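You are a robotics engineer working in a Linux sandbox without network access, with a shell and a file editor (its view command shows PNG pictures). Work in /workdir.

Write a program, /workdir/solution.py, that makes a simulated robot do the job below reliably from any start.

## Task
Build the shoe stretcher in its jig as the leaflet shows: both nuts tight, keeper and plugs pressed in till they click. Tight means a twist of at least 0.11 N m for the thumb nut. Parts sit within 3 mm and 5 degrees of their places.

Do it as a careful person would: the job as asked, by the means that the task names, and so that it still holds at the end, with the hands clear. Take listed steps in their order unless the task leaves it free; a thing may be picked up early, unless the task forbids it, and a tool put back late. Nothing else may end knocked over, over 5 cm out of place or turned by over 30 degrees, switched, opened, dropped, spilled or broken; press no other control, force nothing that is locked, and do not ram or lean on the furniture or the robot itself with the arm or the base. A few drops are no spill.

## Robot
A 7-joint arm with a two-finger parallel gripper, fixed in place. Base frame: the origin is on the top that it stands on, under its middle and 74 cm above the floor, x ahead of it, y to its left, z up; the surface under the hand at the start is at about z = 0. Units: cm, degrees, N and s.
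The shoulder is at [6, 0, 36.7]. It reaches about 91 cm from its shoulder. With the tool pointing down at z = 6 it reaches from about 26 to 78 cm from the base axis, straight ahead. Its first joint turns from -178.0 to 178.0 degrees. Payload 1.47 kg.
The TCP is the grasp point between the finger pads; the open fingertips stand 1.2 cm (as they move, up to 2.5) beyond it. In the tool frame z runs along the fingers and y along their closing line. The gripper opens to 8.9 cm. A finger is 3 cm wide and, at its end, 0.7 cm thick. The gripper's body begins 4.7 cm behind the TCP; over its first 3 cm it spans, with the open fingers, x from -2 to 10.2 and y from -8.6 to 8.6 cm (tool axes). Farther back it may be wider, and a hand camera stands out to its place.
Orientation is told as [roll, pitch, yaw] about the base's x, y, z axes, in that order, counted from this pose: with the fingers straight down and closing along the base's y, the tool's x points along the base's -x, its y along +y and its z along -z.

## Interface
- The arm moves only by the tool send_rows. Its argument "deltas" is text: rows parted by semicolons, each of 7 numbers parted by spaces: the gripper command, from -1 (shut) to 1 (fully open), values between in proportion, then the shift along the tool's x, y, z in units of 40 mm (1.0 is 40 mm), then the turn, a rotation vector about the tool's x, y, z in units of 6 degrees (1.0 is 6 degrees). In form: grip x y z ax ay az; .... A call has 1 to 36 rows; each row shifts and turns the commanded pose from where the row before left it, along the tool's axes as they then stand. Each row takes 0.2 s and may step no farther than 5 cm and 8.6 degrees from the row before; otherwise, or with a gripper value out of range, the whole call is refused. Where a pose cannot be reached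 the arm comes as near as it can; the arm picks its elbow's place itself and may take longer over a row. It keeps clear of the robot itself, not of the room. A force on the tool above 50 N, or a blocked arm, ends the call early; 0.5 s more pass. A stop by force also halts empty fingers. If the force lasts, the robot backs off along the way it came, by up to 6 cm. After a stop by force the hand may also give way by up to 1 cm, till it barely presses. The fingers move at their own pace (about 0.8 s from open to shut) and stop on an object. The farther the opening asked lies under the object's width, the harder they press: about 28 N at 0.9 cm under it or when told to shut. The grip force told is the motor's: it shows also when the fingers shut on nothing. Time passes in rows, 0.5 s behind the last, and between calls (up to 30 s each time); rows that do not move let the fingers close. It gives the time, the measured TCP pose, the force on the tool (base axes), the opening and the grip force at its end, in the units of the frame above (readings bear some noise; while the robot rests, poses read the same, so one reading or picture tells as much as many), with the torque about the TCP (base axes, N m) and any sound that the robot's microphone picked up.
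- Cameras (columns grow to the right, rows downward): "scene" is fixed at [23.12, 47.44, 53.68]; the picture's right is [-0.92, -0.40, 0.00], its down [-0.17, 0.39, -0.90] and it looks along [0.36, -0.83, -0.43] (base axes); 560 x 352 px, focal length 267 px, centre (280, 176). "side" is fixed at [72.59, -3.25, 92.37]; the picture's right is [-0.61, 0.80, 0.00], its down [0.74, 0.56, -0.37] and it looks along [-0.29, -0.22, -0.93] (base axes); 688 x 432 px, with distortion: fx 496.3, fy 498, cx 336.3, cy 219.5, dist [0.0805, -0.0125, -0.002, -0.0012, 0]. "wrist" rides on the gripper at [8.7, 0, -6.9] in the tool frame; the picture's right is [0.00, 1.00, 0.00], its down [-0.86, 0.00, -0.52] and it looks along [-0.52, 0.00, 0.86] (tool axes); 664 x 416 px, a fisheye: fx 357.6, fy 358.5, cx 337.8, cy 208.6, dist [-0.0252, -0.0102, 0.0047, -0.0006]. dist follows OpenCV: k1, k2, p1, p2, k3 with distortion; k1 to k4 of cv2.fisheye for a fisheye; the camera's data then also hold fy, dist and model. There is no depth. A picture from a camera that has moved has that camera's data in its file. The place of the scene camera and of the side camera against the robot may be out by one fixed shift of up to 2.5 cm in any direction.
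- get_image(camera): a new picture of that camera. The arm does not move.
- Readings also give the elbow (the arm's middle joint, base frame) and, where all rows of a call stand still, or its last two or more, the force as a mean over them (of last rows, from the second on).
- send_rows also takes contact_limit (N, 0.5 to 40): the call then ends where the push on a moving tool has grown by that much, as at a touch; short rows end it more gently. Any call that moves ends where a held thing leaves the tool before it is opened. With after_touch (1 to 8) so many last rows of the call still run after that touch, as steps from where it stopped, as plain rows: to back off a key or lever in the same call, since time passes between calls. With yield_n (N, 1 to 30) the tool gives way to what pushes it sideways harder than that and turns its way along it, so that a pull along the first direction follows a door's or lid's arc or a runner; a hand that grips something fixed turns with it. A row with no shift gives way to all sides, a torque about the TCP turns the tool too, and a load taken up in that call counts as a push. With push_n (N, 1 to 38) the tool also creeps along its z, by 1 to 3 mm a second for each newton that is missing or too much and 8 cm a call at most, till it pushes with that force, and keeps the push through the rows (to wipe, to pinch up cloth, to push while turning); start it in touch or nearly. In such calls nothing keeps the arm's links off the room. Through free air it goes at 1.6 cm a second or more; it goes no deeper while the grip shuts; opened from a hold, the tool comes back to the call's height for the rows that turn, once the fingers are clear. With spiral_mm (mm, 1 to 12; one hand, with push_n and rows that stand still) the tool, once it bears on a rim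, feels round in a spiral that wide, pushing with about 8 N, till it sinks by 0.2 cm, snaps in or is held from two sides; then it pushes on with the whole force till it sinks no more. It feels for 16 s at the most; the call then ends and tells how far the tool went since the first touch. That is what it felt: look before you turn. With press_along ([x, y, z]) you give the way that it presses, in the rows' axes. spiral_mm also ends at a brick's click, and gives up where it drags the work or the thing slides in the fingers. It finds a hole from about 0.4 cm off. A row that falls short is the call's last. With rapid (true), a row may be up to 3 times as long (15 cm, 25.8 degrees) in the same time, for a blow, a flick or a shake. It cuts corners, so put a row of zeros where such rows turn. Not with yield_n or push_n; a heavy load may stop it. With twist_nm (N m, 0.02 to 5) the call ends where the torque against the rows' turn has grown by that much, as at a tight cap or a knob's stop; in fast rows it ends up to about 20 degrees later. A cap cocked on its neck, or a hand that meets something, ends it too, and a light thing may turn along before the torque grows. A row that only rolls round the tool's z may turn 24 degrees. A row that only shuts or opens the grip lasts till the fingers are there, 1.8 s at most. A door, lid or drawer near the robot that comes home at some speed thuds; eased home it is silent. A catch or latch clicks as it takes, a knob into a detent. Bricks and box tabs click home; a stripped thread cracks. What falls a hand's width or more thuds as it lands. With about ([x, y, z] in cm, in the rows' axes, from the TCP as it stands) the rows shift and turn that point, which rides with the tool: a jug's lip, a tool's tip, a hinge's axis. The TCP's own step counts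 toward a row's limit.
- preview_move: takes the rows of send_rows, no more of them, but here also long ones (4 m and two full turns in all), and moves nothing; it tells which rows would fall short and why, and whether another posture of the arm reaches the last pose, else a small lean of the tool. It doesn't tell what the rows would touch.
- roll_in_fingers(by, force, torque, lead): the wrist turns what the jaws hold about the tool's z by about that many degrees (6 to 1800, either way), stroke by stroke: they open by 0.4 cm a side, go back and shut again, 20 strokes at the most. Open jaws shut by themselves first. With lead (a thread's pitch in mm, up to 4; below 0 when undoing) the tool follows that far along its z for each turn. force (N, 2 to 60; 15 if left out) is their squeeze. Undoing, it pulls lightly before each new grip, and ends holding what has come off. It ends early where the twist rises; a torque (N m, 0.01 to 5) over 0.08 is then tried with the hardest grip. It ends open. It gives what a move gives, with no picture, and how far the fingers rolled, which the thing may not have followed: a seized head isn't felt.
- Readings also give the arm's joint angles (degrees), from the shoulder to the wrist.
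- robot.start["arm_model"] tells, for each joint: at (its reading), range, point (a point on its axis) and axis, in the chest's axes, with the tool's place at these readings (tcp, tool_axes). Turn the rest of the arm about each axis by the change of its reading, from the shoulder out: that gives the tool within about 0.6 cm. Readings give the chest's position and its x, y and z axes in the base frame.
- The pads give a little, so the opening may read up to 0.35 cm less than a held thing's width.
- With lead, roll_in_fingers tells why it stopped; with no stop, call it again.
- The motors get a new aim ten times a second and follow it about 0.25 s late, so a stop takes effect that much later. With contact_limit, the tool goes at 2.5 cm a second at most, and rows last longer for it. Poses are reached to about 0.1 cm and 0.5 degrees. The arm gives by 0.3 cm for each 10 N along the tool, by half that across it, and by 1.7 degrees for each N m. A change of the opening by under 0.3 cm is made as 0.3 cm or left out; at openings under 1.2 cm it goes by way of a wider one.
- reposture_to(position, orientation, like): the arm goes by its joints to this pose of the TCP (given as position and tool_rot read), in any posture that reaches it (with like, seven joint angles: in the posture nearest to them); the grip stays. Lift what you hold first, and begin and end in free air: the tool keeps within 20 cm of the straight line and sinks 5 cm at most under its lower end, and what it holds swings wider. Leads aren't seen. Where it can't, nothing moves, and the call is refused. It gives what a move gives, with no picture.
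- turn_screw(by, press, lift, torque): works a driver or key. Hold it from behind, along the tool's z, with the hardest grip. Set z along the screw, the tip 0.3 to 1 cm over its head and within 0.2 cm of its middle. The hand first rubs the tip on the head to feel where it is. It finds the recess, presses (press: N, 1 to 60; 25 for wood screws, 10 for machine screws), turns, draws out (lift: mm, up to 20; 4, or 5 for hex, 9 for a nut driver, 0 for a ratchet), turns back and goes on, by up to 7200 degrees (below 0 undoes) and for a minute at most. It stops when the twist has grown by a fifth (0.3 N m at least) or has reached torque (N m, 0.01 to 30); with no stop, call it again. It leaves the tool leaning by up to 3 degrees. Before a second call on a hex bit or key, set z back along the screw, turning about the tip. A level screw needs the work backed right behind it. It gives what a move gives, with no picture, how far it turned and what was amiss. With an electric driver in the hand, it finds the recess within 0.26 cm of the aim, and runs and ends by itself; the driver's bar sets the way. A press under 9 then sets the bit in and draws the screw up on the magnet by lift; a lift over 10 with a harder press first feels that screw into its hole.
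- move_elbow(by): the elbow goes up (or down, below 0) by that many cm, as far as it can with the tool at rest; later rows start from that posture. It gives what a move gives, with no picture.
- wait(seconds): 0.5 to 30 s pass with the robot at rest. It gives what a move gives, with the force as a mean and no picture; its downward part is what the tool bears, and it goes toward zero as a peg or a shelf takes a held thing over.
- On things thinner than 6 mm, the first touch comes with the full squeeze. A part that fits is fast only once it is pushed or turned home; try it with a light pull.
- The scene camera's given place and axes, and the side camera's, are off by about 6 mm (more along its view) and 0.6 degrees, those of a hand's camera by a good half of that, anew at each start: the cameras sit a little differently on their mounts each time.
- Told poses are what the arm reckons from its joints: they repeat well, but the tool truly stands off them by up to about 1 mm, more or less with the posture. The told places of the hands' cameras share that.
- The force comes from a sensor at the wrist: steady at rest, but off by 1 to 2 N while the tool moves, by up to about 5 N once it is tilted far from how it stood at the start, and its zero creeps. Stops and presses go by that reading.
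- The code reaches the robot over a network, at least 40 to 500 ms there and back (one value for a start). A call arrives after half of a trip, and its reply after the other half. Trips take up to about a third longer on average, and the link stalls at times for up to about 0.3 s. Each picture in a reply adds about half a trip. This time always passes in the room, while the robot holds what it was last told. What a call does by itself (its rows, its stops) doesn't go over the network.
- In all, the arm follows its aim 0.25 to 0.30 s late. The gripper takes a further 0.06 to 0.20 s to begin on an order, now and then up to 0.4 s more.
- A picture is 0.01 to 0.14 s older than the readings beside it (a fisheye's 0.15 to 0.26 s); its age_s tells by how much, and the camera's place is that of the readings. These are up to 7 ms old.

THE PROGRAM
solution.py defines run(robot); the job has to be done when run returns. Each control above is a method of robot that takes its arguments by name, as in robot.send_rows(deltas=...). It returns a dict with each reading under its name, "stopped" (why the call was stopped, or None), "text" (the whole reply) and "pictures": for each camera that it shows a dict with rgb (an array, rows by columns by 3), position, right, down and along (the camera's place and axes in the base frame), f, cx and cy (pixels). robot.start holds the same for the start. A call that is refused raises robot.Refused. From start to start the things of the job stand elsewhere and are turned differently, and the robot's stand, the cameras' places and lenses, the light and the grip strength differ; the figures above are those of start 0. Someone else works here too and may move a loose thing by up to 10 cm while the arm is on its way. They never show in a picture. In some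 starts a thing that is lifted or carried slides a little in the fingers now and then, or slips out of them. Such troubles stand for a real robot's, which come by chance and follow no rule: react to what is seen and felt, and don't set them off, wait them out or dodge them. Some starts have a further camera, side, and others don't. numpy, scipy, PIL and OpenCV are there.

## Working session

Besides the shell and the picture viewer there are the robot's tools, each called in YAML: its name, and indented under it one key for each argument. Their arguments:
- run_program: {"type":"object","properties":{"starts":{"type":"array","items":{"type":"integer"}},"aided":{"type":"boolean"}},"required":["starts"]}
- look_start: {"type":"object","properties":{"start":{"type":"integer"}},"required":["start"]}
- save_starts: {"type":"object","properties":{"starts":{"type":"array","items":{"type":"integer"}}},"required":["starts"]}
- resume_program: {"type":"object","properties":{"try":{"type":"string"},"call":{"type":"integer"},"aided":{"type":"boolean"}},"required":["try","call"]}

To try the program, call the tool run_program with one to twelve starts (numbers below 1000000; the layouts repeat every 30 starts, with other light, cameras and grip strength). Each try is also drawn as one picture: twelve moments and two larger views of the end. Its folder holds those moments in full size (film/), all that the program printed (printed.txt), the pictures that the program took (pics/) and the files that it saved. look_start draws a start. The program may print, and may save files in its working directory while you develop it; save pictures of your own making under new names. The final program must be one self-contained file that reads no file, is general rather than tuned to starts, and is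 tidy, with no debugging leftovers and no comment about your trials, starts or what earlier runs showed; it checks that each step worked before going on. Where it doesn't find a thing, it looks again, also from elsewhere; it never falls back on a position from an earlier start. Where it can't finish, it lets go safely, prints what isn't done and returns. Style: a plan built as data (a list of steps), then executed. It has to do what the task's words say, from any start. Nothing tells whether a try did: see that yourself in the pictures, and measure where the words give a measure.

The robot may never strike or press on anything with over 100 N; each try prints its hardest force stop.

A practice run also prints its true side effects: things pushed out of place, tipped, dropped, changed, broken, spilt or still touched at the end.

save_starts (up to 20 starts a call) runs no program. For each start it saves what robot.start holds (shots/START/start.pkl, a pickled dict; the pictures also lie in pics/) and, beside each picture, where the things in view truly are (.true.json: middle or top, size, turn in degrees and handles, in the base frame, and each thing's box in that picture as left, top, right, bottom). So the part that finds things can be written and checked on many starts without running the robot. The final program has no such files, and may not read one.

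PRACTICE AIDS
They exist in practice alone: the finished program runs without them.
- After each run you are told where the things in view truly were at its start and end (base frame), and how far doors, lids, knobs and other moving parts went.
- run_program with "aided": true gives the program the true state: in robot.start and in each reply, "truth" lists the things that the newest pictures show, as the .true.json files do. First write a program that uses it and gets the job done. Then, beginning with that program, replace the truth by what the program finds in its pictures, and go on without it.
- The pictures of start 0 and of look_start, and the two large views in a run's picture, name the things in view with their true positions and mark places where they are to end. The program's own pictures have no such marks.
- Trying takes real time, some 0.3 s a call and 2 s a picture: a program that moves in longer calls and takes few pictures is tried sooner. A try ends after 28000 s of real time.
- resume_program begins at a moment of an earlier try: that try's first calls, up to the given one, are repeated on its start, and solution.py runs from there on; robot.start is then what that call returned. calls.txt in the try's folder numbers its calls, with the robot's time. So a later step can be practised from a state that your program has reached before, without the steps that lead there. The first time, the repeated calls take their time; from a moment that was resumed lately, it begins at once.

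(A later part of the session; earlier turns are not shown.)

```bash
cd /workdir; dev/sm 019_start4 | cut -c1-220 | head -60; echo; dev/sm 019_start0 | cut -c1-220 | head -70
```

```text
== 019_start4
Ltoe#17: ASIDE(spindle t5) T- l30/30 HAND[-0.09, -0.09, -0.01] t5 T0.09 | chk [-0.04, 0.02, 0.08] a0.78
Rtoe#64: l10/10 T0.08 | chk [0.07, -0.02, 0.11] a0.83
heel block#89: l10/10 T-0.03 | chk [-0.02, 0.02, -0.06] a1.00
spindle#112: l0/0 T-0.01 | chk [0.07, 0.03, -0.07] a0.64
keeper#135: l0/0 T0.13 12N* | chk [-0.07, -0.14, -0.2] a0.93
toe link#163: l0/0 T0.23 | chk [0.05, -0.09, -0.05] a0.66
Lnut#188: l0/0 T0.43 r720 r720 r720 r1! r1! | chk [0.02, 0.02, -0.01] a0.74
Rnut#225: l0/0 T0.45 r720 r720 r720 r10! r1! | chk [-0.03, -0.01, -0.06] a0.73
LinstepP#262: l2/0 T0.81 T0.86 T0.85 T0.85 T0.86 T0.86 T0.86 T0.86 T0.86 T0.87 T0.85 T0.87 T0.84 T0.85 T0.83 T0.87 T0.83 T0.85 T0.85 T0.86 T0.78 T0.84 T0.84 T0.85 T0.84 T0.85 T0.86 T0.84 T0.83 T0.86 T0.82 T0.86 T0.85 T0.
LinstepP#446: l0/0 T0.84 T0.90 T0.84 T0.84 T0.83 T0.82 T0.83 T0.85 T0.81 T0.82 T0.84 T0.85 T0.85 T0.83 T0.83 T0.82 T0.81 HAND[-0.03, -0.03, -0.09] t3 T0.85 T0.86 T0.87 T0.81 T0.85 T0.81 T0.76 T0.84 T0.83 T0.82 T0.84 T0.8
LinstepP#631: l2/0 T0.82 T0.84 T0.87 T0.85 T0.86 T0.85 T0.83 T0.85 T0.87 T0.86 T0.86 T0.86 T0.82 T0.85 T0.86 T0.85 T0.85 T0.78 T0.81 T0.83 T0.82 T0.83 T0.82 T0.82 T0.80 T0.83 T0.77 T0.81 T0.83 T0.83 T0.79 T0.81 T0.80 T0.
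LinstepP#815: l0/0 T0.85 T0.84 T0.76 T0.66 8N* | chk [0.08, -0.01, -0.01] a0.96
RinstepP#855: ASIDE(plug t143) T-0.11 ASIDE(plug t180) T-0.09 ASIDE(plug t180) T- ASIDE(plug t180) T- ASIDE(plug t180) T- ASIDE(plug t180) T- ASIDE(plug t180) T- ASIDE(plug t180) T- ASIDE(plug t180) T- ASIDE(plug t180) T
RinstepP#1054: gone(plug) gone(plug) gone(plug) gone(plug) gone(plug) l0/0 T0.79 T0.84 T0.81 T0.84 T0.85 T0.85 T0.78 T0.85 T0.86 T0.86 T0.85 T0.87 T0.82 T0.85 T0.81 T0.86 T0.81 HAND[-0.06, -0.06, -0.12] t10 T0.79 T0.82 T
LfrontP#1198: ASIDE(plug t180) T- l0/0 T0.84 T0.84 T0.87 T0.85 T0.79 T0.85 T0.85 T0.82 T0.87 T0.86 T0.86 T0.83 T0.83 T0.86 T0.85 T0.84 T0.82 T0.78 T0.83 T0.85 T0.85 T0.86 T0.83 T0.83 T0.74 T0.83 T0.82 T0.81 T0.82 T0.81 T
LfrontP#1398: ASIDE(plug t180) T- ASIDE(plug t180) T-0.14 ASIDE(plug t180) T- ASIDE(plug t180) T- ASIDE(plug t180) T- ASIDE(plug t180) T- ASIDE(plug t180) T- ASIDE(plug t180) T- ASIDE(plug t180) T-0.17 ASIDE(plug t180) T
LfrontP#1597: ASIDE(plug t180) T- l0/0 T0.91 T0.89 T0.91 T0.88 T0.90 T0.92 T0.88 T0.91 T0.94 T0.92 T0.91 T0.92 T0.91 T0.91 T0.89 T0.91 T0.89 T0.86 T0.90 T0.88 T0.87 T0.90 T0.85 T0.89 T0.90 T0.90 T0.88 T0.90 T0.89 T0.89 T
LfrontP#1797: ASIDE(plug t180) T- ASIDE(plug t180) T- ASIDE(plug t180) T- ASIDE(plug t180) T-0.15 ASIDE(plug t180) T- ASIDE(plug t180) T-0.13 ASIDE(plug t180) T- ASIDE(plug t180) T- ASIDE(plug t180) T- ASIDE(plug t180) T
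LfrontP#1996: ASIDE(plug t180) T- l0/0 T0.80 T0.83 T0.85 T0.85 T0.85 T0.84 T0.79 T0.83 T1.14 T1.15 HAND[0.2, 0.01, 0.09] t2 T1.01 T1.02 T0.99 T1.00 T0.98 T1.19 T1.22 HAND[0.21, -0.05, 0.08] t1 T1.04 T1.04 T1.08 T1.04 T1.
LfrontP#2147: ASIDE(plug t180) T- !!stopped on the way: stopped in row 15: the arm was blocked (ha 
LfrontP#2173: ASIDE(plug t180) T- ASIDE(plug t180) T-0.12 ASIDE(plug t180) T- ASIDE(plug t180) T- ASIDE(plug t180) T- ASIDE(plug t180) T- ASIDE(plug t180) T- ASIDE(plug t180) T-0.22 ASIDE(plug t180) !!a part slipped out 
end calls 2323 views 283 clock 4618 cpu 396

== 019_start0
Ltoe#17: ASIDE(spindle t4) T-0.17 ASIDE(half t0) T- FORCE65#56 !!stopped on the way: stopped in row 22: the force on the tool p FORCE65TROUBLE FORCE60#58 !!stopped on the way: stopped in row 5: the force on the tool pa 
Ltoe#58: FORCE86#79 !!stopped on the way: stopped in row 2: the force on the tool pa FORCE86TROUBLE 
Ltoe#80: FORCE77#81 !!stopped on the way: stopped in row 3: the force on the tool pa FORCE77TROUBLE 
Ltoe#82: FORCE50#83 !!stopped on the way: stopped in row 3: the force on the tool pa FORCE50TROUBLE 
Ltoe#84: FORCE50#85 !!stopped on the way: stopped in row 3: the force on the tool pa FORCE50TROUBLE 
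Ltoe#86: FORCE50#87 !!stopped on the way: stopped in row 3: the force on the tool pa FORCE50TROUBLE 
Ltoe#88: FORCE50#89 !!stopped on the way: stopped in row 3: the force on the tool pa FORCE50TROUBLE 
end calls 92 views 18 clock 167 cpu 16
```

```bash
cd /workdir/dev/src; cat 00_head.py 40_space.py 50_hand.py
```

```text
"""Builds the shoe stretcher in its jig. Units: cm, N and, inside the program, radians."""
import math
from contextlib import suppress
from dataclasses import dataclass, field, replace
from functools import cached_property

import cv2
import numpy as np
from scipy import ndimage
from scipy.optimize import least_squares
from scipy.spatial import ConvexHull
from scipy.spatial.transform import Rotation

X, Y, Z = np.eye(3)
DOWN = np.diag([-1.0, 1.0, -1.0])
rad = np.radians


class Trouble(Exception):
    """A step did not work as planned."""


def unit(v):
    v = np.asarray(v, float)
    return v / np.maximum(np.linalg.norm(v, axis=-1, keepdims=True), 1e-12)


def turn(rotvec):
    return Rotation.from_rotvec(rotvec).as_matrix()


def turn_of(matrix):
    return Rotation.from_matrix(matrix).as_rotvec()


def wrap(angle):
    return (angle + np.pi) % (2 * np.pi) - np.pi


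def pose(position=(0, 0, 0), rotation=np.eye(3)):
    """A 4 x 4 pose, or a stack of them."""
    position, rotation = np.asarray(position, float), np.asarray(rotation, float)
    out = np.zeros(np.broadcast_shapes(position.shape[:-1], rotation.shape[:-2]) + (4, 4))
    out[..., :3, :3], out[..., :3, 3], out[..., 3, 3] = rotation, position, 1.0
    return out


def flat(x, y, z=0.0, yaw=0.0):
    return pose((x, y, z), turn(Z * yaw))


def inv(T):
    back = np.swapaxes(T[..., :3, :3], -1, -2)
    return pose(-(back @ T[..., :3, 3:])[..., 0], back)


def apply(T, points):
    return np.asarray(points, float) @ np.swapaxes(T[..., :3, :3], -1, -2) + (
        T[:3, 3] if T.ndim == 2 else T[..., None, :3, 3])


def shifted(T, by):
    return pose(T[..., :3, 3] + by, T[..., :3, :3])


def yaw_of(T):
    return np.arctan2(T[..., 1, 0], T[..., 0, 0])


def tilt_of(T):
    return np.arccos(np.clip(T[..., 2, 2], -1, 1))


def gap(A, B):
    """Distance and angle between two poses."""
    return np.linalg.norm(A[:3, 3] - B[:3, 3]), np.linalg.norm(turn_of(A[:3, :3].T @ B[:3, :3]))


def between(A, B, share):
    """Poses on the straight way from A to B."""
    share = np.asarray(share, float)[:, None]
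    return pose(A[:3, 3] + share * (B[:3, 3] - A[:3, 3]), A[:3, :3] @ turn(share * turn_of(A[:3, :3].T @ B[:3, :3])))


def hand_axes(yaw, pitch=0.0, roll=0.0):
    """Tool axes: fingers down, pitched (above 0 lifts the camera), rolled, then turned about the vertical."""
    yaw, pitch, roll = (np.asarray(a, float)[..., None] for a in (yaw, pitch, roll))
    return turn(yaw * Z) @ turn(roll * X) @ turn(pitch * Y) @ DOWN


def box(x, y, z):
    return np.array([(a, b, c) for a in x for b in y for c in z], float)


def ring(radius, z, count=16, at=(0, 0)):
    angle = np.arange(count) * 2 * np.pi / count
    return np.c_[at[0] + radius * np.cos(angle), at[1] + radius * np.sin(angle), np.full(count, z)]


def prism(polygon, low, high):
    return np.array([(x, y, z) for z in (low, high) for x, y in np.asarray(polygon)[:, :2]], float)


def turned(*levels, count=20, at=(0, 0)):
    """A round piece about an upright axis, from (radius, z) pairs."""
    return np.concatenate([ring(radius * 1.005, z, count, at) for radius, z in levels])


# ---------------------------------------------------------------- free space

def filled(corners, step):
    """Points on the edges and faces of a box given by its 8 corners, in the order of box()."""
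    c = corners.reshape(2, 2, 2, 3)
    counts = [max(2, math.ceil(np.linalg.norm(e - c[0, 0, 0]) / step) + 1) for e in (c[1, 0, 0], c[0, 1, 0], c[0, 0, 1])]
    share = np.stack(np.meshgrid(*(np.linspace(0, 1, n) for n in counts), indexing='ij'), -1).reshape(-1, 3)
    share = share[((share == 0) | (share == 1)).any(1)]
    weights = np.stack([1 - share, share], -1)
    return np.einsum('ni,nj,nk,ijkd->nd', weights[:, 0], weights[:, 1], weights[:, 2], c)


def finger_points(opening, narrowest=None, margin=0.1):
    """Points on the fingers, over the way that they close from `opening` to `narrowest`."""
    inner = (opening if narrowest is None else narrowest) / 2
    half, tip = opening / 2, max(tip_depth(opening), tip_depth(2 * inner))
    points = np.r_[filled(box((-1.5 - margin, 1.5 + margin), (inner, half + 0.7 + margin), (tip, tip - 1.5)), 0.45),
                   filled(box((-1.5 - margin, 1.5 + margin), (inner, half + 1.3 + margin), (tip - 1.5, tip - 4.0)), 0.8)]
    return np.r_[points, points * (1, -1, 1)]


def body_points(opening):
    """Points on the fingers' links, the gripper's body and the camera."""
    half, tip = opening / 2, tip_depth(opening)
    return np.concatenate([filled(box((-1.6, 1.6), (-half - 2.2, half + 2.2), (tip - 4.0, tip - 5.6)), 1.6),
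                           filled(box((-2, 2), (-half - 4.2, half + 4.2), (tip - 5.9, -8.0)), 1.8),
                           filled(box((6.8, 10.4), (-2.2, 2.2), (-4.7, -10.0)), 1.8),
                           filled(box((3.0, 9.0), (-1.2, 1.2), (-8.5, -13.0)), 1.8),
                           filled(box((-3.0, 3.0), (-6.0, 6.0), (-8.0, -11.0)), 2.0)]
                          + [ring(4.8, z, 14) for z in np.arange(-11, -26, -2.5)])


BOWL = np.r_[ring(1.0, 0, 12), ring(0.87, -0.5, 10), ring(0.5, -0.87, 6), [-Z]]


def link_points(points):
    """Points on the undersides of the forearm and the wrist, from the joints' points of many postures."""
    elbow, wrist, head = points[:, 3], points[:, 5], points[:, 6]
    balls = [(elbow + (wrist - elbow) * s, 7.5) for s in np.linspace(0, 1, 6)] + [((wrist + head) / 2, 6.0)]
    return np.concatenate([centre[:, None] + radius * BOWL for centre, radius in balls], 1)


class Heights:
    """The height of whatever stands at each spot of the bench."""

    CORNER, CELL, SHAPE = np.array([-40.0, -90.0]), 0.125, (1440, 1200)

    def __init__(self, floor=0.0, cells=None):
        self.cells = np.full(self.SHAPE, floor, np.float32) if cells is None else cells
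        self.coarse = None

    def plus(self, pieces):
        heights = Heights(cells=self.cells.copy())
        for piece in pieces:
            heights.add(piece)
        return heights

    def add(self, points, top=None, sunk=False):
        """Enters a convex piece, as high as its highest point; sunk: a hollow with its floor at `top`."""
        hull = cv2.convexHull(np.float32((points[:, :2] - self.CORNER) / self.CELL))[:, 0]
        low = np.clip(np.floor(hull.min(0)).astype(int), 0, self.SHAPE[::-1])
        high = np.clip(np.ceil(hull.max(0)).astype(int) + 1, 0, self.SHAPE[::-1])
        patch = self.cells[low[1]:high[1], low[0]:high[0]]
        if patch.size:
            mask = np.zeros(patch.shape, np.uint8)
            cv2.fillConvexPoly(mask, np.int32((hull - low) * 16), 1, shift=4)
            top = points[:, 2].max() if top is None else top
            patch[mask > 0] = top if sunk else np.maximum(patch[mask > 0], top)
        self.coarse = None

    def at(self, points, wide=False):
        """Heights under points; wide: the greatest within about 1 cm."""
        cells, size = self.cells, self.CELL
        if wide:
            if self.coarse is None:
                self.coarse = cv2.dilate(np.ascontiguousarray(cv2.dilate(cells, np.ones((5, 5)))[::4, ::4]), np.ones((3, 3)))
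            cells, size = self.coarse, 4 * size
        index = np.rint((points[..., :2] - self.CORNER) / size).astype(int)
        return cells[np.clip(index[..., 1], 0, cells.shape[0] - 1), np.clip(index[..., 0], 0, cells.shape[1] - 1)]

    def room(self, points, wide=False):
        """The least height of each set of points over what is under them."""
        return (points[..., 2] - self.at(points, wide)).min(-1)


def in_sight(heights, points, eyes, start):
    """Whether nothing stands between points and eyes, from a distance `start` off the points on."""
    line = points[..., None, :] + unit(eyes - points)[..., None, :] * np.geomspace(start, 16, 40)[:, None]
    return (line[..., 2] > heights.at(line)).all(-1) & ~behind_stand(eyes, points)


def robot_stand():
    """The raised plate that carries the arm, the arm's own column and the post behind it."""
    return [box(*PLATE), ring(6.5, 22.0, 16, (6, 0)), ring(3.0, 44.0, 12, (6, 0)), ring(4.5, 90.0, 12, (-10, 17))]


def leaflet_steps(T):
    """Boxes that cover a leaning leaflet and its stand."""
    return [apply(T, box((-21.4, 21.4), (y - 0.3, 20), [min(27, 2 * y + 1.6)])) for y in np.arange(0, 14, 0.5)]


NEXT_JOB = [box((44.5, 95), (-5, 24), [5.5]), box((52, 95), (-8, 24), [18]), box((43, 95), (23, 50), [27])]


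# ---------------------------------------------------------------- moving the hand

GIVE = 0.03  # cm for each N along the tool


class Hand:
    """Moves the hand by rows and keeps track of where it is."""

    def __init__(self, robot):
        self.robot, self.chain = robot, Chain(robot.start)
        self.lens = Lens()
        self.asked, self.load, self.gripped, self.clicked = FULL_OPENING, np.zeros((0, 3)), 0.0, False
        self.note(robot.start)
        self.aim, self.unloaded = self.pose, self.force

    def note(self, reply):
        self.reply = reply
        self.pose = pose(reply['position'], Rotation.from_euler('xyz', reply['tool_rot'], degrees=True).as_matrix() @ DOWN)
        self.joints, self.opening = rad(reply['joint angles']), reply['width']
        self.force = np.array(reply['ft_force'], float)
        self.clicked |= any(sound in str(reply.get('heard')) for sound in ('snap', 'click'))
        if self.gripped and (self.opening < 0.4 * self.gripped or 'left the tool' in (reply['stopped'] or '')):
            self.load, self.gripped, self.aim = np.zeros((0, 3)), 0.0, self.pose
            raise Trouble('a part slipped out of the fingers')
        return reply

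    def still(self):
        return [2 * self.asked / FULL_OPENING - 1, 0, 0, 0, 0, 0, 0]

    def rows(self, poses, step=4.0, swing=rad(8)):
        rows, last = [], self.aim
        for goal in poses:
            far, angle = gap(last, goal)
            count = max(1, math.ceil(far / step), math.ceil(angle / swing))
            for T in between(last, goal, np.arange(1, count + 1) / count):
                move = inv(last) @ T
                rows.append([self.still()[0], *move[:3, 3] / 4, *turn_of(move[:3, :3]) / rad(6)])
                last = T
        return rows

    def send(self, rows, **options):
        text = '; '.join(' '.join('%.5f' % v for v in row) for row in rows)
        return self.note(self.robot.send_rows(deltas=text, **options))

    def follow(self, poses, step=4.0, swing=rad(8), **options):
        """Goes through the poses in straight lines; tells whether it came to the last one unhindered."""
        rows = self.rows(poses, step, swing)
        for first in range(0, len(rows), 36):
            if self.send(rows[first:first + 36], **options)['stopped']:
                self.aim = self.pose
                return False
        far, angle = gap(self.pose, poses[-1])
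        arrived = far < 0.3 and angle < rad(1.5)
        self.aim = between(poses[-1], self.pose, [0.3])[0] if arrived else self.pose
        return arrived

    def rise(self, height, step=2.0):
        return self.follow([shifted(self.aim, Z * height)], step)

    def touch(self, goal, force=3.0, step=0.25):
        """Creeps toward a pose till it meets something; tells whether it did."""
        self.unloaded, self.clicked = self.force, False
        self.follow([goal], step, contact_limit=force)
        return bool(self.reply['stopped'])

    def feel_round(self):
        """From a touch on a rim, feels for the hole."""
        self.send([self.still()] * 15, push_n=8, spiral_mm=3.5, press_along=[float(v) for v in -self.pose[2, :3]])
        self.aim = self.pose

    def bear_down(self, most, floor):
        """From a touch, pushes straight down in stages till a click, a force or a height; then eases off.

        The arm gives sideways under load, so each stage also takes back the drift and the side force of the last.
        """
        start, back, load = self.pose, np.zeros(2), self.force - self.unloaded
        self.aim = aim = shifted(self.aim, -Z * GIVE * max(load[2], 0))
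        for stage in range(14):
            if self.clicked or load[2] > most - 2 or self.pose[2, 3] < floor or stage and self.reply['stopped']:
                break
            more = min(most - load[2], 5.0 if stage < 2 else 8.0)
            back = back - 0.8 * ((self.pose - start)[:2, 3] - 0.6 * GIVE * load[:2])
            back, aim = back * (1 + more / max(load[2], 8.0)), shifted(aim, -Z * GIVE * more)
            rows, self.aim = self.rows([shifted(aim, np.r_[back, 0])], 0.1), shifted(aim, np.r_[back, 0])
            self.send(rows + [self.still()] * 2)
            load = self.force - self.unloaded
        if self.reply['stopped']:
            self.aim = self.pose
        self.follow([pose(np.r_[start[:2, 3], self.pose[2, 3] + 0.03], start[:3, :3])], 0.4)
        return load[2]

    def roll(self, degrees, torque, lead):
        """Turns what stands between the open jaws; gives how far the fingers rolled and whether the torque was reached."""
        reply = self.note(self.robot.roll_in_fingers(by=degrees, torque=torque, lead=lead))
        self.aim, self.asked = self.pose, self.opening
        return abs(reply.get('fingers rolled', 0)), 'torque' in (reply['stopped'] or '')

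    def unwind(self):
        """Rolls the wrist well back into its range."""
        self.follow([self.aim @ flat(0, 0, 0, np.clip(self.joints[6], -1.5, 1.5) - self.joints[6])], swing=rad(20))

    def set_opening(self, opening):
        self.asked = float(np.clip(opening, 0, FULL_OPENING))
        self.load, self.gripped = np.zeros((0, 3)), 0.0
        self.send([self.still()])

    def look(self):
        picture = self.robot.get_image(camera='wrist')['pictures']['wrist']
        return View(picture, self.pose, self.opening, self.lens)

    def clearance(self, poses, q, heights, opening):
        """The least room, of fingers, load, body and arm, over the things on the bench for each pose."""
        near = np.r_[finger_points(opening)[::3], self.load]
        return np.minimum(heights.room(apply(poses, np.r_[near, body_points(opening)]), True),
                          heights.room(link_points(self.chain.forward(q)[1]), True) - 1.0)

    def exits(self, T, q, heights):
        """Free ways up from a pose, straight or toward the middle of the arm's range, each as (poses, last posture)."""
        out = T[:2, 3] - self.chain.shoulder[:2]
        slide = np.r_[unit(out) * np.clip(np.linalg.norm(out), 38, 66) - out, 0]
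        ways = [[T, T, shifted(T, Z * lift)] for lift in (0, 4, 8, 13, 20, 28, 36)]
        if np.linalg.norm(slide) > 1:
            ways += [[T, shifted(T, Z * first), shifted(T, Z * lift + slide)]
                     for first, lift in ((0, 4), (2, 6), (4, 8), (8, 13), (4, 20), (8, 30))]
        fine = np.array([np.concatenate([between(a, b, np.linspace(0.2, 1, 5)) for a, b in zip(way, way[1:])]) for way in ways])
        postures, reached = self.chain.solve(fine.reshape(-1, 4, 4), q, 16)
        room = self.clearance(fine.reshape(-1, 4, 4), postures, heights, self.opening).reshape(-1, 10)
        free = reached.reshape(-1, 10).all(1) & ((np.arange(len(ways)) < 7) | (room[:, 5:].min(1) > 0.8))
        return [(way[1:], last) for way, last, ok in zip(ways, postures[9::10], free) if ok]

    def usual_posture(self):
        """The elbow-up posture for the present pose."""
        q, reached = self.chain.solve(self.aim[None])
        return (q if reached[0] else self.chain.solve(self.aim[None], self.joints * (1, 1, 0, 1, 1, 1, 1))[0])[0]

    def route(self, goal, q_goal, heights, margin=2.0):
        """Poses that lead up, over whatever is in the way, and down to the goal; None if there are none."""
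        q_now = self.usual_posture()
        starts = self.exits(self.aim, q_now, heights) or [([self.aim], q_now)]
        ends = self.exits(goal, q_goal, heights)
        pairs = sorted(((a, b) for a in starts for b in ends),
                       key=lambda p: gap(self.aim, p[0][0][-1])[0] + gap(goal, p[1][0][-1])[0] + max(p[0][0][-1][2, 3], p[1][0][-1][2, 3]))
        for (up, qa), (down, qb) in pairs:
            count = max(2, math.ceil((abs(qb - qa) * (2.2, 2.2, 1, 1.6, 1, 1, 1)).max() / rad(7)))
            q = qa + (qb - qa) * np.linspace(0, 1, count + 1)[:, None]
            over = self.chain.forward(q)[0]
            if self.clearance(over, q, heights, self.opening).min() > margin:
                way = [self.aim] + up + list(over[1:-1]) + down[::-1] + [goal]
                return [b for a, b in zip(way, way[1:]) if max(gap(a, b)) > 1e-3]
        return None

    def travel(self, goal, q_goal, heights, opening=None):
        """Goes to a pose through free air; an empty hand may be given an opening on the way."""
        self.straighten(heights, rad(45 if self.gripped else 28))
        if opening is not None and abs(opening - self.asked) > 0.05:
            self.set_opening(opening)
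        for _ in range(3):
            way = self.route(goal, q_goal, heights)
            if way is None:
                way = self.route(goal, q_goal, heights, 0.5)
            if way is None:
                raise Trouble('no free way for the hand')
            if not way or self.follow(way):
                return
            if self.reply['stopped']:
                raise Trouble('stopped on the way: %s' % self.reply['stopped'])
            self.rise(5.0)
            self.unwind()
            self.straighten(heights, 0.0)
        raise Trouble('the hand does not come to its place')

    def straighten(self, heights, astray):
        """Takes an arm that has gone astray by this angle out into free air, and there back to the elbow-up posture."""
        q = self.usual_posture()
        if abs(q - self.joints).max() < astray:
            return
        for way, last in sorted(self.exits(self.aim, q, heights), key=lambda out: gap(self.aim, out[0][-1])[0]):
            if last[1] > rad(-8) and self.clearance(way[-1][None], last[None], heights, self.opening)[0] > 7 and self.follow(way):
                with suppress(self.robot.Refused):
                    self.note(self.robot.reposture_to(position=self.reply['position'], orientation=self.reply['tool_rot'],
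                                                      like=[float(a) for a in np.degrees(last)]))
                    self.aim = self.pose
                return

    def camera_poses(self, target, distance, slants, headings):
        """Tool poses from which the camera looks at the target, for each slant from the vertical and each heading."""
        slant, heading = (v.ravel() for v in np.meshgrid(slants, headings))
        axes = hand_axes(heading, rad(31.1) - slant)
        eye = target - distance * axes @ CAMERA_MOUNT[:3, 2]
        return pose(eye - axes @ CAMERA_MOUNT[:3, 3], axes)
```

```bash
cd /workdir/dev/src; cat 55_bench.py 60_grasp.py 70_eye.py
```

```text
# ---------------------------------------------------------------- what is known of the bench

SMALL = {'red': [SLEEVE], 'steel': [LINK], 'brass': [NUT, KEEPER, SPACER], 'black': [PLUG, KNURLED_NUT]}
LEAST_SCORE = {HEEL: 4.8, TOES[1]: 4.4, TOES[-1]: 4.4}


@dataclass(eq=False)
class Thing:
    shape: Shape
    pose: np.ndarray
    score: float = 0.0
    fitted: bool = False
    home: bool = False

    @property
    def middle(self):
        return apply(self.pose, self.shape.centre)

    def pieces(self, but=()):
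        return [apply(self.pose, piece) for k, (piece, _) in enumerate(self.shape.pieces) if k not in but]

    def distance(self, points):
        """How far points lie from the thing's box."""
        local, corners = apply(inv(self.pose), points), self.shape.points
        return np.linalg.norm(local - np.clip(local, corners.min(0), corners.max(0)), axis=-1)


class Bench:
    """The jig, the fixtures round it and the things that lie about."""

    def __init__(self, jig, board, leaflet):
        self.jig, self.board, self.leaflet, self.things = jig, board, leaflet, []
        self.ground = Heights()
        self.ground.add(apply(jig, prism(JIG_OUTLINE, 0, JIG_TOP)))
        for pocket in POCKETS:
            self.ground.add(apply(jig, prism(pocket, 0, 0)), POCKET_FLOOR, sunk=True)
        for piece, _ in BOARD.pieces:
            self.ground.add(apply(board, piece))
        for hole in BOARD.holes:
            self.ground.add(apply(board, hole + ring(0.45, 0, 8)), 1.0, sunk=True)
        self.on_table = [np.zeros(3), *apply(jig, box((-17, 45), (-6, 22), [0])), *apply(leaflet, box((-21, 21), [15], [0]))]
        self.fixtures = self.ground.plus(robot_stand() + leaflet_steps(leaflet) + [apply(jig, piece) for piece in NEXT_JOB])

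    @property
    def floor(self):
        """What a loose thing may rest on."""
        return self.ground.plus(piece for thing in self.things if thing.fitted for piece in thing.pieces())

    def heights(self, *without):
        return self.fixtures.plus(piece for thing in self.things if thing not in without for piece in thing.pieces())

    def exposed(self, thing):
        """A thing's shape with only those marks that no part fitted to it covers."""
        covers = [apply(inv(thing.pose) @ t.pose, t.shape.points) for t in self.things if t.fitted and t.shape not in LEAST_SCORE]

        def free(point):
            return all(np.linalg.norm(points - point, axis=1).min() > 1.1 for points in covers)

        return replace(thing.shape, holes=[hole for hole in thing.shape.holes if free(hole)],
                       pieces=[(piece, colour if free(piece.mean(0)) else None) for piece, colour in thing.shape.pieces])

    def holds(self, points):
        """Whether points lie in this job's part of the bench."""
        x, y, _ = apply(inv(self.jig), points).T
        along, behind, _ = apply(inv(self.leaflet), points).T
        return (x > -53) & (x < 45.5) & (y > -31) & (y < 44) & ((behind < 0) | (abs(along) > 21))

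    def loose(self, *shapes):
        return sorted((t for t in self.things if t.shape in shapes and not t.fitted), key=lambda t: -t.score)

    def on_jig(self):
        """The loose parts that lie on the jig or over it, the biggest first."""
        def over(thing):
            x, y, _ = apply(inv(self.jig) @ thing.pose, thing.shape.points).T
            return ((abs(x) < 16.8) & (abs(y) < 5.8)).any()

        return sorted((t for t in self.things if t.shape.grips and not t.fitted and over(t)), key=lambda t: -t.shape.size)

    def overlaps(self, point, but=None):
        return any(thing.distance(point) < 0.25 for thing in self.things if thing is not but and thing.shape not in (SPINDLE, LINK))

    def scene(self, colour):
        """The surroundings in which to look for loose small things of a colour."""
        others = [thing for thing in self.things if thing.fitted or thing.shape not in SMALL[colour]]
        hidden = [piece for thing in others for piece, (_, own) in zip(thing.pieces(), thing.shape.pieces)
                  if own == colour or own == 'steel' and colour == 'black' or own and thing.shape is SPINDLE]
        return Scene(self.floor, self.heights(*(t for t in self.things if t.shape not in LEAST_SCORE)), hidden)

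    def notice_big(self, views):
        """Adds the spindle, the toe halves and the heel block where they are not known and the pictures show them."""
        known = [thing.shape for thing in self.things]
        if not views:
            return
        if SPINDLE not in known:
            T, agreed = find_spindle(views, self.holds)
            if agreed > 0.35:
                self.things.append(Thing(SPINDLE, T, agreed))
        for shapes in ([toe for toe in TOES.values() if toe not in known], [HEEL] * (HEEL not in known)):
            for score, shape, T in find_by_holes(shapes, views, self.floor, self.holds) if shapes else []:
                if score > LEAST_SCORE[shape] and not self.loose(shape) and not self.overlaps(apply(T, shape.centre)):
                    self.things.append(Thing(shape, T, score))

    def notice_small(self, views, centre=None, radius=np.inf, but=None):
        """Renews the loose small things round a centre from the pictures; without a centre, only adds to them."""
        def wanted(points):
            return self.holds(points) & (True if centre is None else np.linalg.norm((points - centre)[:, :2], axis=1) < radius)

        if not views:
            return
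        if centre is not None:
            heights, eyes = self.heights(), np.array([view.eye for view in views])
            for thing in self.loose(*sum(SMALL.values(), [])):
                top = thing.middle + Z * 0.5
                if (thing is not but and wanted(top[None])[0] and all(view.sees(top + ring(1.2, 0, 4)).all() for view in views)
                        and in_sight(heights, top, eyes, 1.6).all()):
                    self.things.remove(thing)
        for colour, shapes in SMALL.items():
            for shape, T, agreed in spot_small(shapes, views, self.scene(colour), wanted):
                middle = apply(T, shape.centre)
                if not self.overlaps(middle) and all(np.linalg.norm(t.middle - middle) > 1.3 for t in self.things):
                    self.things.append(Thing(shape, T, agreed))


# ---------------------------------------------------------------- choosing a grasp

SLIDES = (0, -0.6, 0.6, -1.15, 1.15)
PLAYS = ((0.7, 0.0), (0.4, 0.4), (0.24, 1.0), (0.16, 2.0))


@dataclass
class Grasp:
    """The tool's poses, postures and openings where it takes a thing and where it lets go."""
    cost: float
    grip: Grip
    pick: np.ndarray
    q_pick: np.ndarray
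    opening: float
    put: np.ndarray
    q_put: np.ndarray
    release: float
    drop: float


def pinches(grip, up):
    """Tool poses that take a grip, in the frame of a thing in which `up` is the vertical; and a cost for each."""
    if grip.around is None:
        closings = np.array([grip.across, -grip.across])
    else:
        level = np.cross(grip.around, up)
        first = unit(level) if np.linalg.norm(level) > 0.03 else Y
        closings = turn(rad(np.arange(0, 360, 15))[:, None] * grip.around) @ first
    closings = closings[(abs(closings @ up) < 0.55) & (abs(closings[:, 2]) < 0.95)]
    y = np.repeat(closings, 36, 0)
    pitch = np.tile(rad(np.arange(0, 360, 10)), len(closings))[:, None]
    down = unit(y * y[:, 2:] - Z)
    z = np.cos(pitch) * down + np.sin(pitch) * np.cross(y, down)
    axes = np.stack([np.cross(y, z), y, z], -1)[z @ up < -0.3]
    offsets = np.array([(slide, 0, depth - tip_depth(grip.width)) for depth in grip.depths for slide in SLIDES])
    costs = 1.2 * abs(offsets[:, 0]) + 1.5 * abs(offsets[0, 2] - offsets[:, 2]) + grip.rough
    tools = pose(np.array(grip.centre) + offsets @ np.swapaxes(axes, 1, 2), axes[:, None])
    return tools.reshape(-1, 4, 4), np.tile(costs, len(axes))


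def lean_cost(tools):
    """Grows as the tool leans, and faster as its closing line leaves the level."""
    return (np.arccos(np.clip(-tools[..., 2, 2], -1, 1)) / rad(40)) ** 2 + (tools[..., 2, 1] / 0.3) ** 2


def widest_play(tools, grip, open_heights, shut_heights):
    """For each tool pose: the widest opening at which the fingers are free, and its cost, infinite if there is none."""
    openings, costs = np.zeros(len(tools)), np.full(len(tools), np.inf)
    left = np.flatnonzero(shut_heights.room(apply(tools, finger_points(grip.width + 0.3, grip.width + 0.1))) > 0.12)
    for play, cost in PLAYS:
        opening = max(grip.width + 2 * play, 1.3)
        free = np.minimum(open_heights.room(apply(tools[left], finger_points(opening))),
                          shut_heights.room(apply(tools[left], finger_points(opening, grip.width + 0.3)))) > 0.12
        openings[left[free]], costs[left[free]] = opening, cost
        left = left[~free]
    return openings, costs


def arm_cost(chain, tools, width, heights):
    """For each tool pose: the posture, and its cost, infinite where the arm can't take it or meets something."""
    q, reached = chain.solve(tools)
    reached &= chain.solve(shifted(tools, Z * 6.0), q, 8)[1]
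    room = np.minimum(heights.room(apply(tools, body_points(width + 1.0)), True),
                      heights.room(link_points(chain.forward(q)[1]), True) - 0.5)
    costs = np.maximum(2 - room, 0) + 2 * np.maximum(abs(q[:, 6]) - rad(140), 0) + 8 * np.maximum(q[:, 3] - rad(155), 0)
    return q, np.where(reached & (room > 0.4), costs, np.inf)


def choose_grasp(chain, heights, thing, goals, rough=False, drop=0.0, lean=rad(60)):
    """The best grasp that takes a thing to one of the goal poses, among `heights` that leave the thing out; or None.

    The hand may let go `drop` above the goal, and lean by up to `lean` there.
    """
    best, whole = None, heights.plus(thing.pieces())
    for grip in (grip for grip in thing.shape.grips if rough or not grip.rough):
        holds, costs = pinches(grip, thing.pose[2, :3])
        leans = (goals[:, None, 2, :3] * -holds[:, :3, 2]).sum(-1).max(0)
        costs = costs + 0.6 * lean_cost(thing.pose @ holds) + lean_cost(goals[:, None] @ holds).min(0) * (0.6 if rough else 2.0)
        order = np.argsort(costs)
        order, rest = order[leans[order] > np.cos(lean)], heights.plus(thing.pieces(grip.pieces))
        for first in range(0, len(order), 150):
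            batch = order[first:first + 150]
            if best and costs[batch[0]] > best.cost:
                break
            picks = thing.pose @ holds[batch]
            openings, total = widest_play(picks, grip, whole, rest)
            free = np.flatnonzero(np.isfinite(total))
            if not len(free):
                continue
            q, strain = arm_cost(chain, picks[free], grip.width, whole)
            total = total[free] + costs[batch[free]] + strain
            for k in np.argsort(total)[:12]:
                if total[k] < (best.cost if best else np.inf):
                    puts = goals @ holds[batch[free[k]]]
                    puts = puts[puts[:, 2, 2] < -np.cos(lean)]
                    releases, extra = widest_play(shifted(puts, Z * drop), grip, heights, heights)
                    fit_in = np.flatnonzero(np.isfinite(extra))
                    if not len(fit_in):
                        continue
                    q_put, strain = arm_cost(chain, puts[fit_in], grip.width, heights)
                    extra = (0.5 * extra[fit_in] + strain + 0.05 * abs(q_put - q[k]).sum(1)
                             + lean_cost(puts[fit_in]) - lean_cost(puts).min())
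                    m = extra.argmin()
                    if total[k] + extra[m] < (best.cost if best else np.inf):
                        best = Grasp(total[k] + extra[m], grip, picks[free[k]], q[k], openings[free[k]],
                                     puts[fit_in[m]], q_put[m], releases[fit_in[m]], drop)
    return best


def choose_push(chain, heights, point, along):
    """The pose and posture in which the shut fingertips press down on a point, lying along a line if they can."""
    yaw, pitch, roll = (v.ravel() for v in np.meshgrid(HEADINGS, rad([0, -15, 15, -30, 30]), rad([0, -12, 12, -24, 24])))
    axes = hand_axes(yaw, pitch, roll)
    tips = np.c_[1.5 * np.sign(-axes[:, 2, 0].round(3)), 0.7 * np.sign(-axes[:, 2, 1].round(3)), np.full(len(yaw), tip_depth(0))]
    tools = pose(point - (axes @ tips[..., None])[..., 0], axes)
    q, costs = arm_cost(chain, tools, 0.0, heights)
    costs += 3 * abs(pitch) + 2 * abs(roll) + 0.3 * abs(axes[:, :, 1] @ along) + 0.1 * abs(q[:, 6])
    costs[heights.room(apply(tools, finger_points(0))) < 0.15] = np.inf
    if not np.isfinite(costs.min()):
        raise Trouble('no way to press')
    return tools[costs.argmin()], q[costs.argmin()]


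def equivalents(shape, T):
    """All poses in which a shape fills the same place as at T."""
    spins = [flat(0, 0, 0, yaw) for yaw in rad(np.arange(0, 360, 15))] if shape.round else [np.eye(4)]
    return np.array([T @ spin @ flip for spin in spins for flip in shape.alike])


def nearest_like(shape, seat, T):
    """Of the poses in which a shape fills the seat, the one that is turned least from T."""
    poses = [seat @ flip for flip in shape.alike]
    if shape.round:
        poses = [P @ flat(0, 0, 0, yaw_of(inv(P) @ T)) for P in poses]
    return min(poses, key=lambda P: gap(P, T)[1])


def resting(shape, tilt, yaws):
    """Poses in which a shape rests on the plane z = 0 with its centre over the origin."""
    rotations = turn(yaws[:, None] * Z) @ turn(Y * rad(tilt))
    return pose(-(rotations @ shape.centre) * (1, 1, 0) - Z * (shape.points @ rotations[0, 2]).min(), rotations)


def lay_bys(bench, thing, tilt, shoulder):
    """Poses on free stretches of the table, within easy reach, where a thing can wait."""
    heights = bench.heights(thing)
    heights.add(apply(bench.jig, box((-22, 19), (-8, 8), [1])))
    room = Heights(cells=cv2.distanceTransform(np.uint8(heights.cells < 0.05), cv2.DIST_L2, 5) * Heights.CELL)
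    spots = box(np.arange(0, 72, 2.0), np.arange(-64, 65, 2.0), [0])
    table = cv2.convexHull(np.float32([point[:2] for point in bench.on_table]))
    spots = spots[[cv2.pointPolygonTest(table, tuple(spot[:2]), True) > -6 for spot in spots] & bench.holds(spots)]
    radius = np.linalg.norm((spots - shoulder)[:, :2], axis=1)
    usual = 0.12 * np.maximum(abs(radius - 50) - 6, 0) + 0.02 * np.linalg.norm(spots - thing.middle, axis=1)
    goals = []
    for T in resting(thing.shape, tilt, rad(np.arange(0, 360, 30))):
        free = room.at(spots[:, None] + apply(T, thing.shape.points[::3])).min(1)
        costs = np.where((free > 2.0) & (radius > 30) & (radius < 68), usual + 0.35 * np.maximum(7 - free, 0), np.inf)
        order = np.argsort(costs)[:60]
        goals += [shifted(T, spots[k]) for k in order[thinned(spots[order], 6.0)[:3]] if np.isfinite(costs[k])]
    return np.array(goals)


# ---------------------------------------------------------------- looking for things

HEADINGS = rad(np.arange(0, 360, 15))
SEARCH_SPOTS = [(-25, 8), (0, 8), (25, 8), (22, -17), (-24, -16), (-32, 28), (32, 28), (0, -19), (-44, 4), (0, 18)]


class Scout:
    """Takes pictures with the hand's camera and keeps the bench's record up to date."""

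    def __init__(self, hand):
        self.hand, self.bench, self.jig_views = hand, None, []

    def peer(self, point, heights, distances, slants, others=()):
        """A picture of a point, from the first distance and slant if possible, and from another side than `others`."""
        hand = self.hand
        tools = np.concatenate([hand.camera_poses(point, distance, rad(slants), HEADINGS) for distance in distances])
        costs = np.repeat(0.25 * np.arange(len(distances)), len(tools) // len(distances))
        costs += np.tile(0.3 * np.arange(len(slants)), len(tools) // len(slants))
        eyes = apply(tools, [CAMERA_MOUNT[:3, 3]])[:, 0]
        for other in others:
            along = unit(eyes - point) @ unit(other.eye - point)
            costs += 4 * np.maximum(along - np.cos(rad(1.1 * slants[0] + 10)), 0)
        q, reached = hand.chain.solve(tools)
        costs += 0.08 * abs(q - hand.joints).sum(1) + 2.0 * ~in_sight(heights, point, eyes, 1.6) + 2 * np.maximum(abs(q[:, 6]) - 2.5, 0)
        costs += 2 * np.maximum(-q[:, 1], 0)
        free = np.flatnonzero(reached)
        free = free[hand.clearance(tools[free], q[free], heights, FULL_OPENING) > 1.5] if len(free) else free
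        for k in free[np.argsort(costs[free])][:6]:
            if hand.route(tools[k], q[k], heights, 1.0) is not None:
                hand.travel(tools[k], q[k], heights, FULL_OPENING)
                return hand.look()
        return None

    def pictures(self, point, count, distances, slants, heights=None):
        views, heights = [], heights or self.bench.heights()
        for _ in range(count):
            view = self.peer(point, heights, distances, slants, views)
            views += [view] if view else []
        return views

    def overview(self, point, heights=None):
        return self.pictures(point, 1, (43, 48, 36), (0, 10, 20, 30, 40, 50), heights)

    def survey(self):
        """Finds the jig, the board and the leaflet, sets the camera right, and notes what lies about."""
        hand, unknown = self.hand, Heights(27.5).plus(robot_stand())
        hand.rise(max(32 - hand.pose[2, 3], 0.5))
        views, jig, ahead = [], None, hand.chain.azimuth(hand.pose)
        for swing in (0, -0.8, 0.8, -1.6, 1.6, 0.4, -0.4):
            if jig is None:
                views += self.overview(hand.chain.shoulder * (1, 1, 0) + 45 * turn(Z * (ahead + swing))[:, 0], unknown)
                jig = spot_jig(views)
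        if jig is None:
            raise Trouble('the jig is not to be seen')
        for x, y in SEARCH_SPOTS[:3]:
            views += self.overview(apply(jig, (x, y, 0)), unknown)
        jig = calibrate(views, jig, hand.lens)
        board = find_fixture(BOARD, jig, views, np.arange(0, 14, 0.7), np.arange(12, 19, 0.5))
        leaflet = find_fixture(LEAFLET, jig, views, np.arange(-12, 8, 1.0), np.arange(20, 30, 0.5))
        if board is None or leaflet is None:
            raise Trouble('the parts board or the leaflet is not to be seen')
        cautious = Bench(jig, board, leaflet).fixtures
        cautious.cells = np.maximum(cautious.cells, 5.5)
        close = self.pictures(apply(jig, (0, 0, JIG_TOP)), 2, (21, 24, 28), (20, 10, 30), cautious)
        views += close
        jig = calibrate(views, jig, hand.lens)
        self.bench = Bench(jig, board, leaflet)
        self.bench.notice_big(views)
        self.bench.notice_small(views)
        self.bench.on_table += [thing.middle for thing in self.bench.things if thing.shape.size > 3.5]

    def inspect(self, thing):
        """Measures a loose thing from close by and tells whether it is there; forgets it if not."""
        bench, point = self.bench, thing.middle

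        def near(points):
            return thing.distance(points) < 2.5

        if thing.shape is SPINDLE:
            views = self.pictures(point, 2, (24, 28, 34), (30, 20, 40, 50))
            T, score = find_spindle(views, near) if views else (None, 0)
            shape, found = SPINDLE, score > 0.35
        elif thing.shape in LEAST_SCORE:
            views = self.pictures(point, 2, (20, 24, 30), (25, 15, 35, 45, 55))
            kin = [HEEL] if thing.shape is HEEL else list(TOES.values())
            score, shape, T = (views and find_by_holes(kin, views, bench.floor, near) or [(0, thing.shape, None)])[0]
            found = score > LEAST_SCORE[shape]
        else:
            slants = (30, 20, 40, 50) if thing.shape is LINK else (57, 48, 38, 28)
            views = self.pictures(point, 2, (16, 19, 23, 28), slants)
            colour = thing.shape.colour
            shape, T, score = find_small(SMALL[colour], point, views, bench.scene(colour), fine=True)
            found = score > 0.4 and not bench.overlaps(apply(T, shape.centre), but=thing)
        if found:
            T = levelled(shape, T, views, bench.floor) if shape in LEAST_SCORE else settled(shape, T, bench.floor)
            thing.shape, thing.pose, thing.score = shape, T, score
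        else:
            bench.things.remove(thing)
        if views:
            bench.notice_small(views, point, thing.shape.size + 5, but=thing)
        return found

    def find(self, shape, choose):
        """A loose thing of this shape, freshly measured. Looks about until it has one."""
        bench, spots = self.bench, [apply(self.bench.jig, (x, y, 0)) for x, y in SEARCH_SPOTS[3:] + SEARCH_SPOTS]
        doubted = []
        while spots:
            known = [t for t in bench.loose(shape) if all(np.linalg.norm(t.middle - p) > 1.0 for p in doubted[:-3])]
            if known and len(doubted) < 12:
                thing = choose(known)
                point = thing.middle
                if self.inspect(thing) and thing.shape is shape:
                    return thing
                doubted.append(point)
                spots.insert(0, point * (1, 1, 0))
            views = self.overview(spots.pop(0))
            if views:
                bench.notice_big(views)
                bench.notice_small(views)
        raise Trouble('no %s to be found' % shape.name)
```

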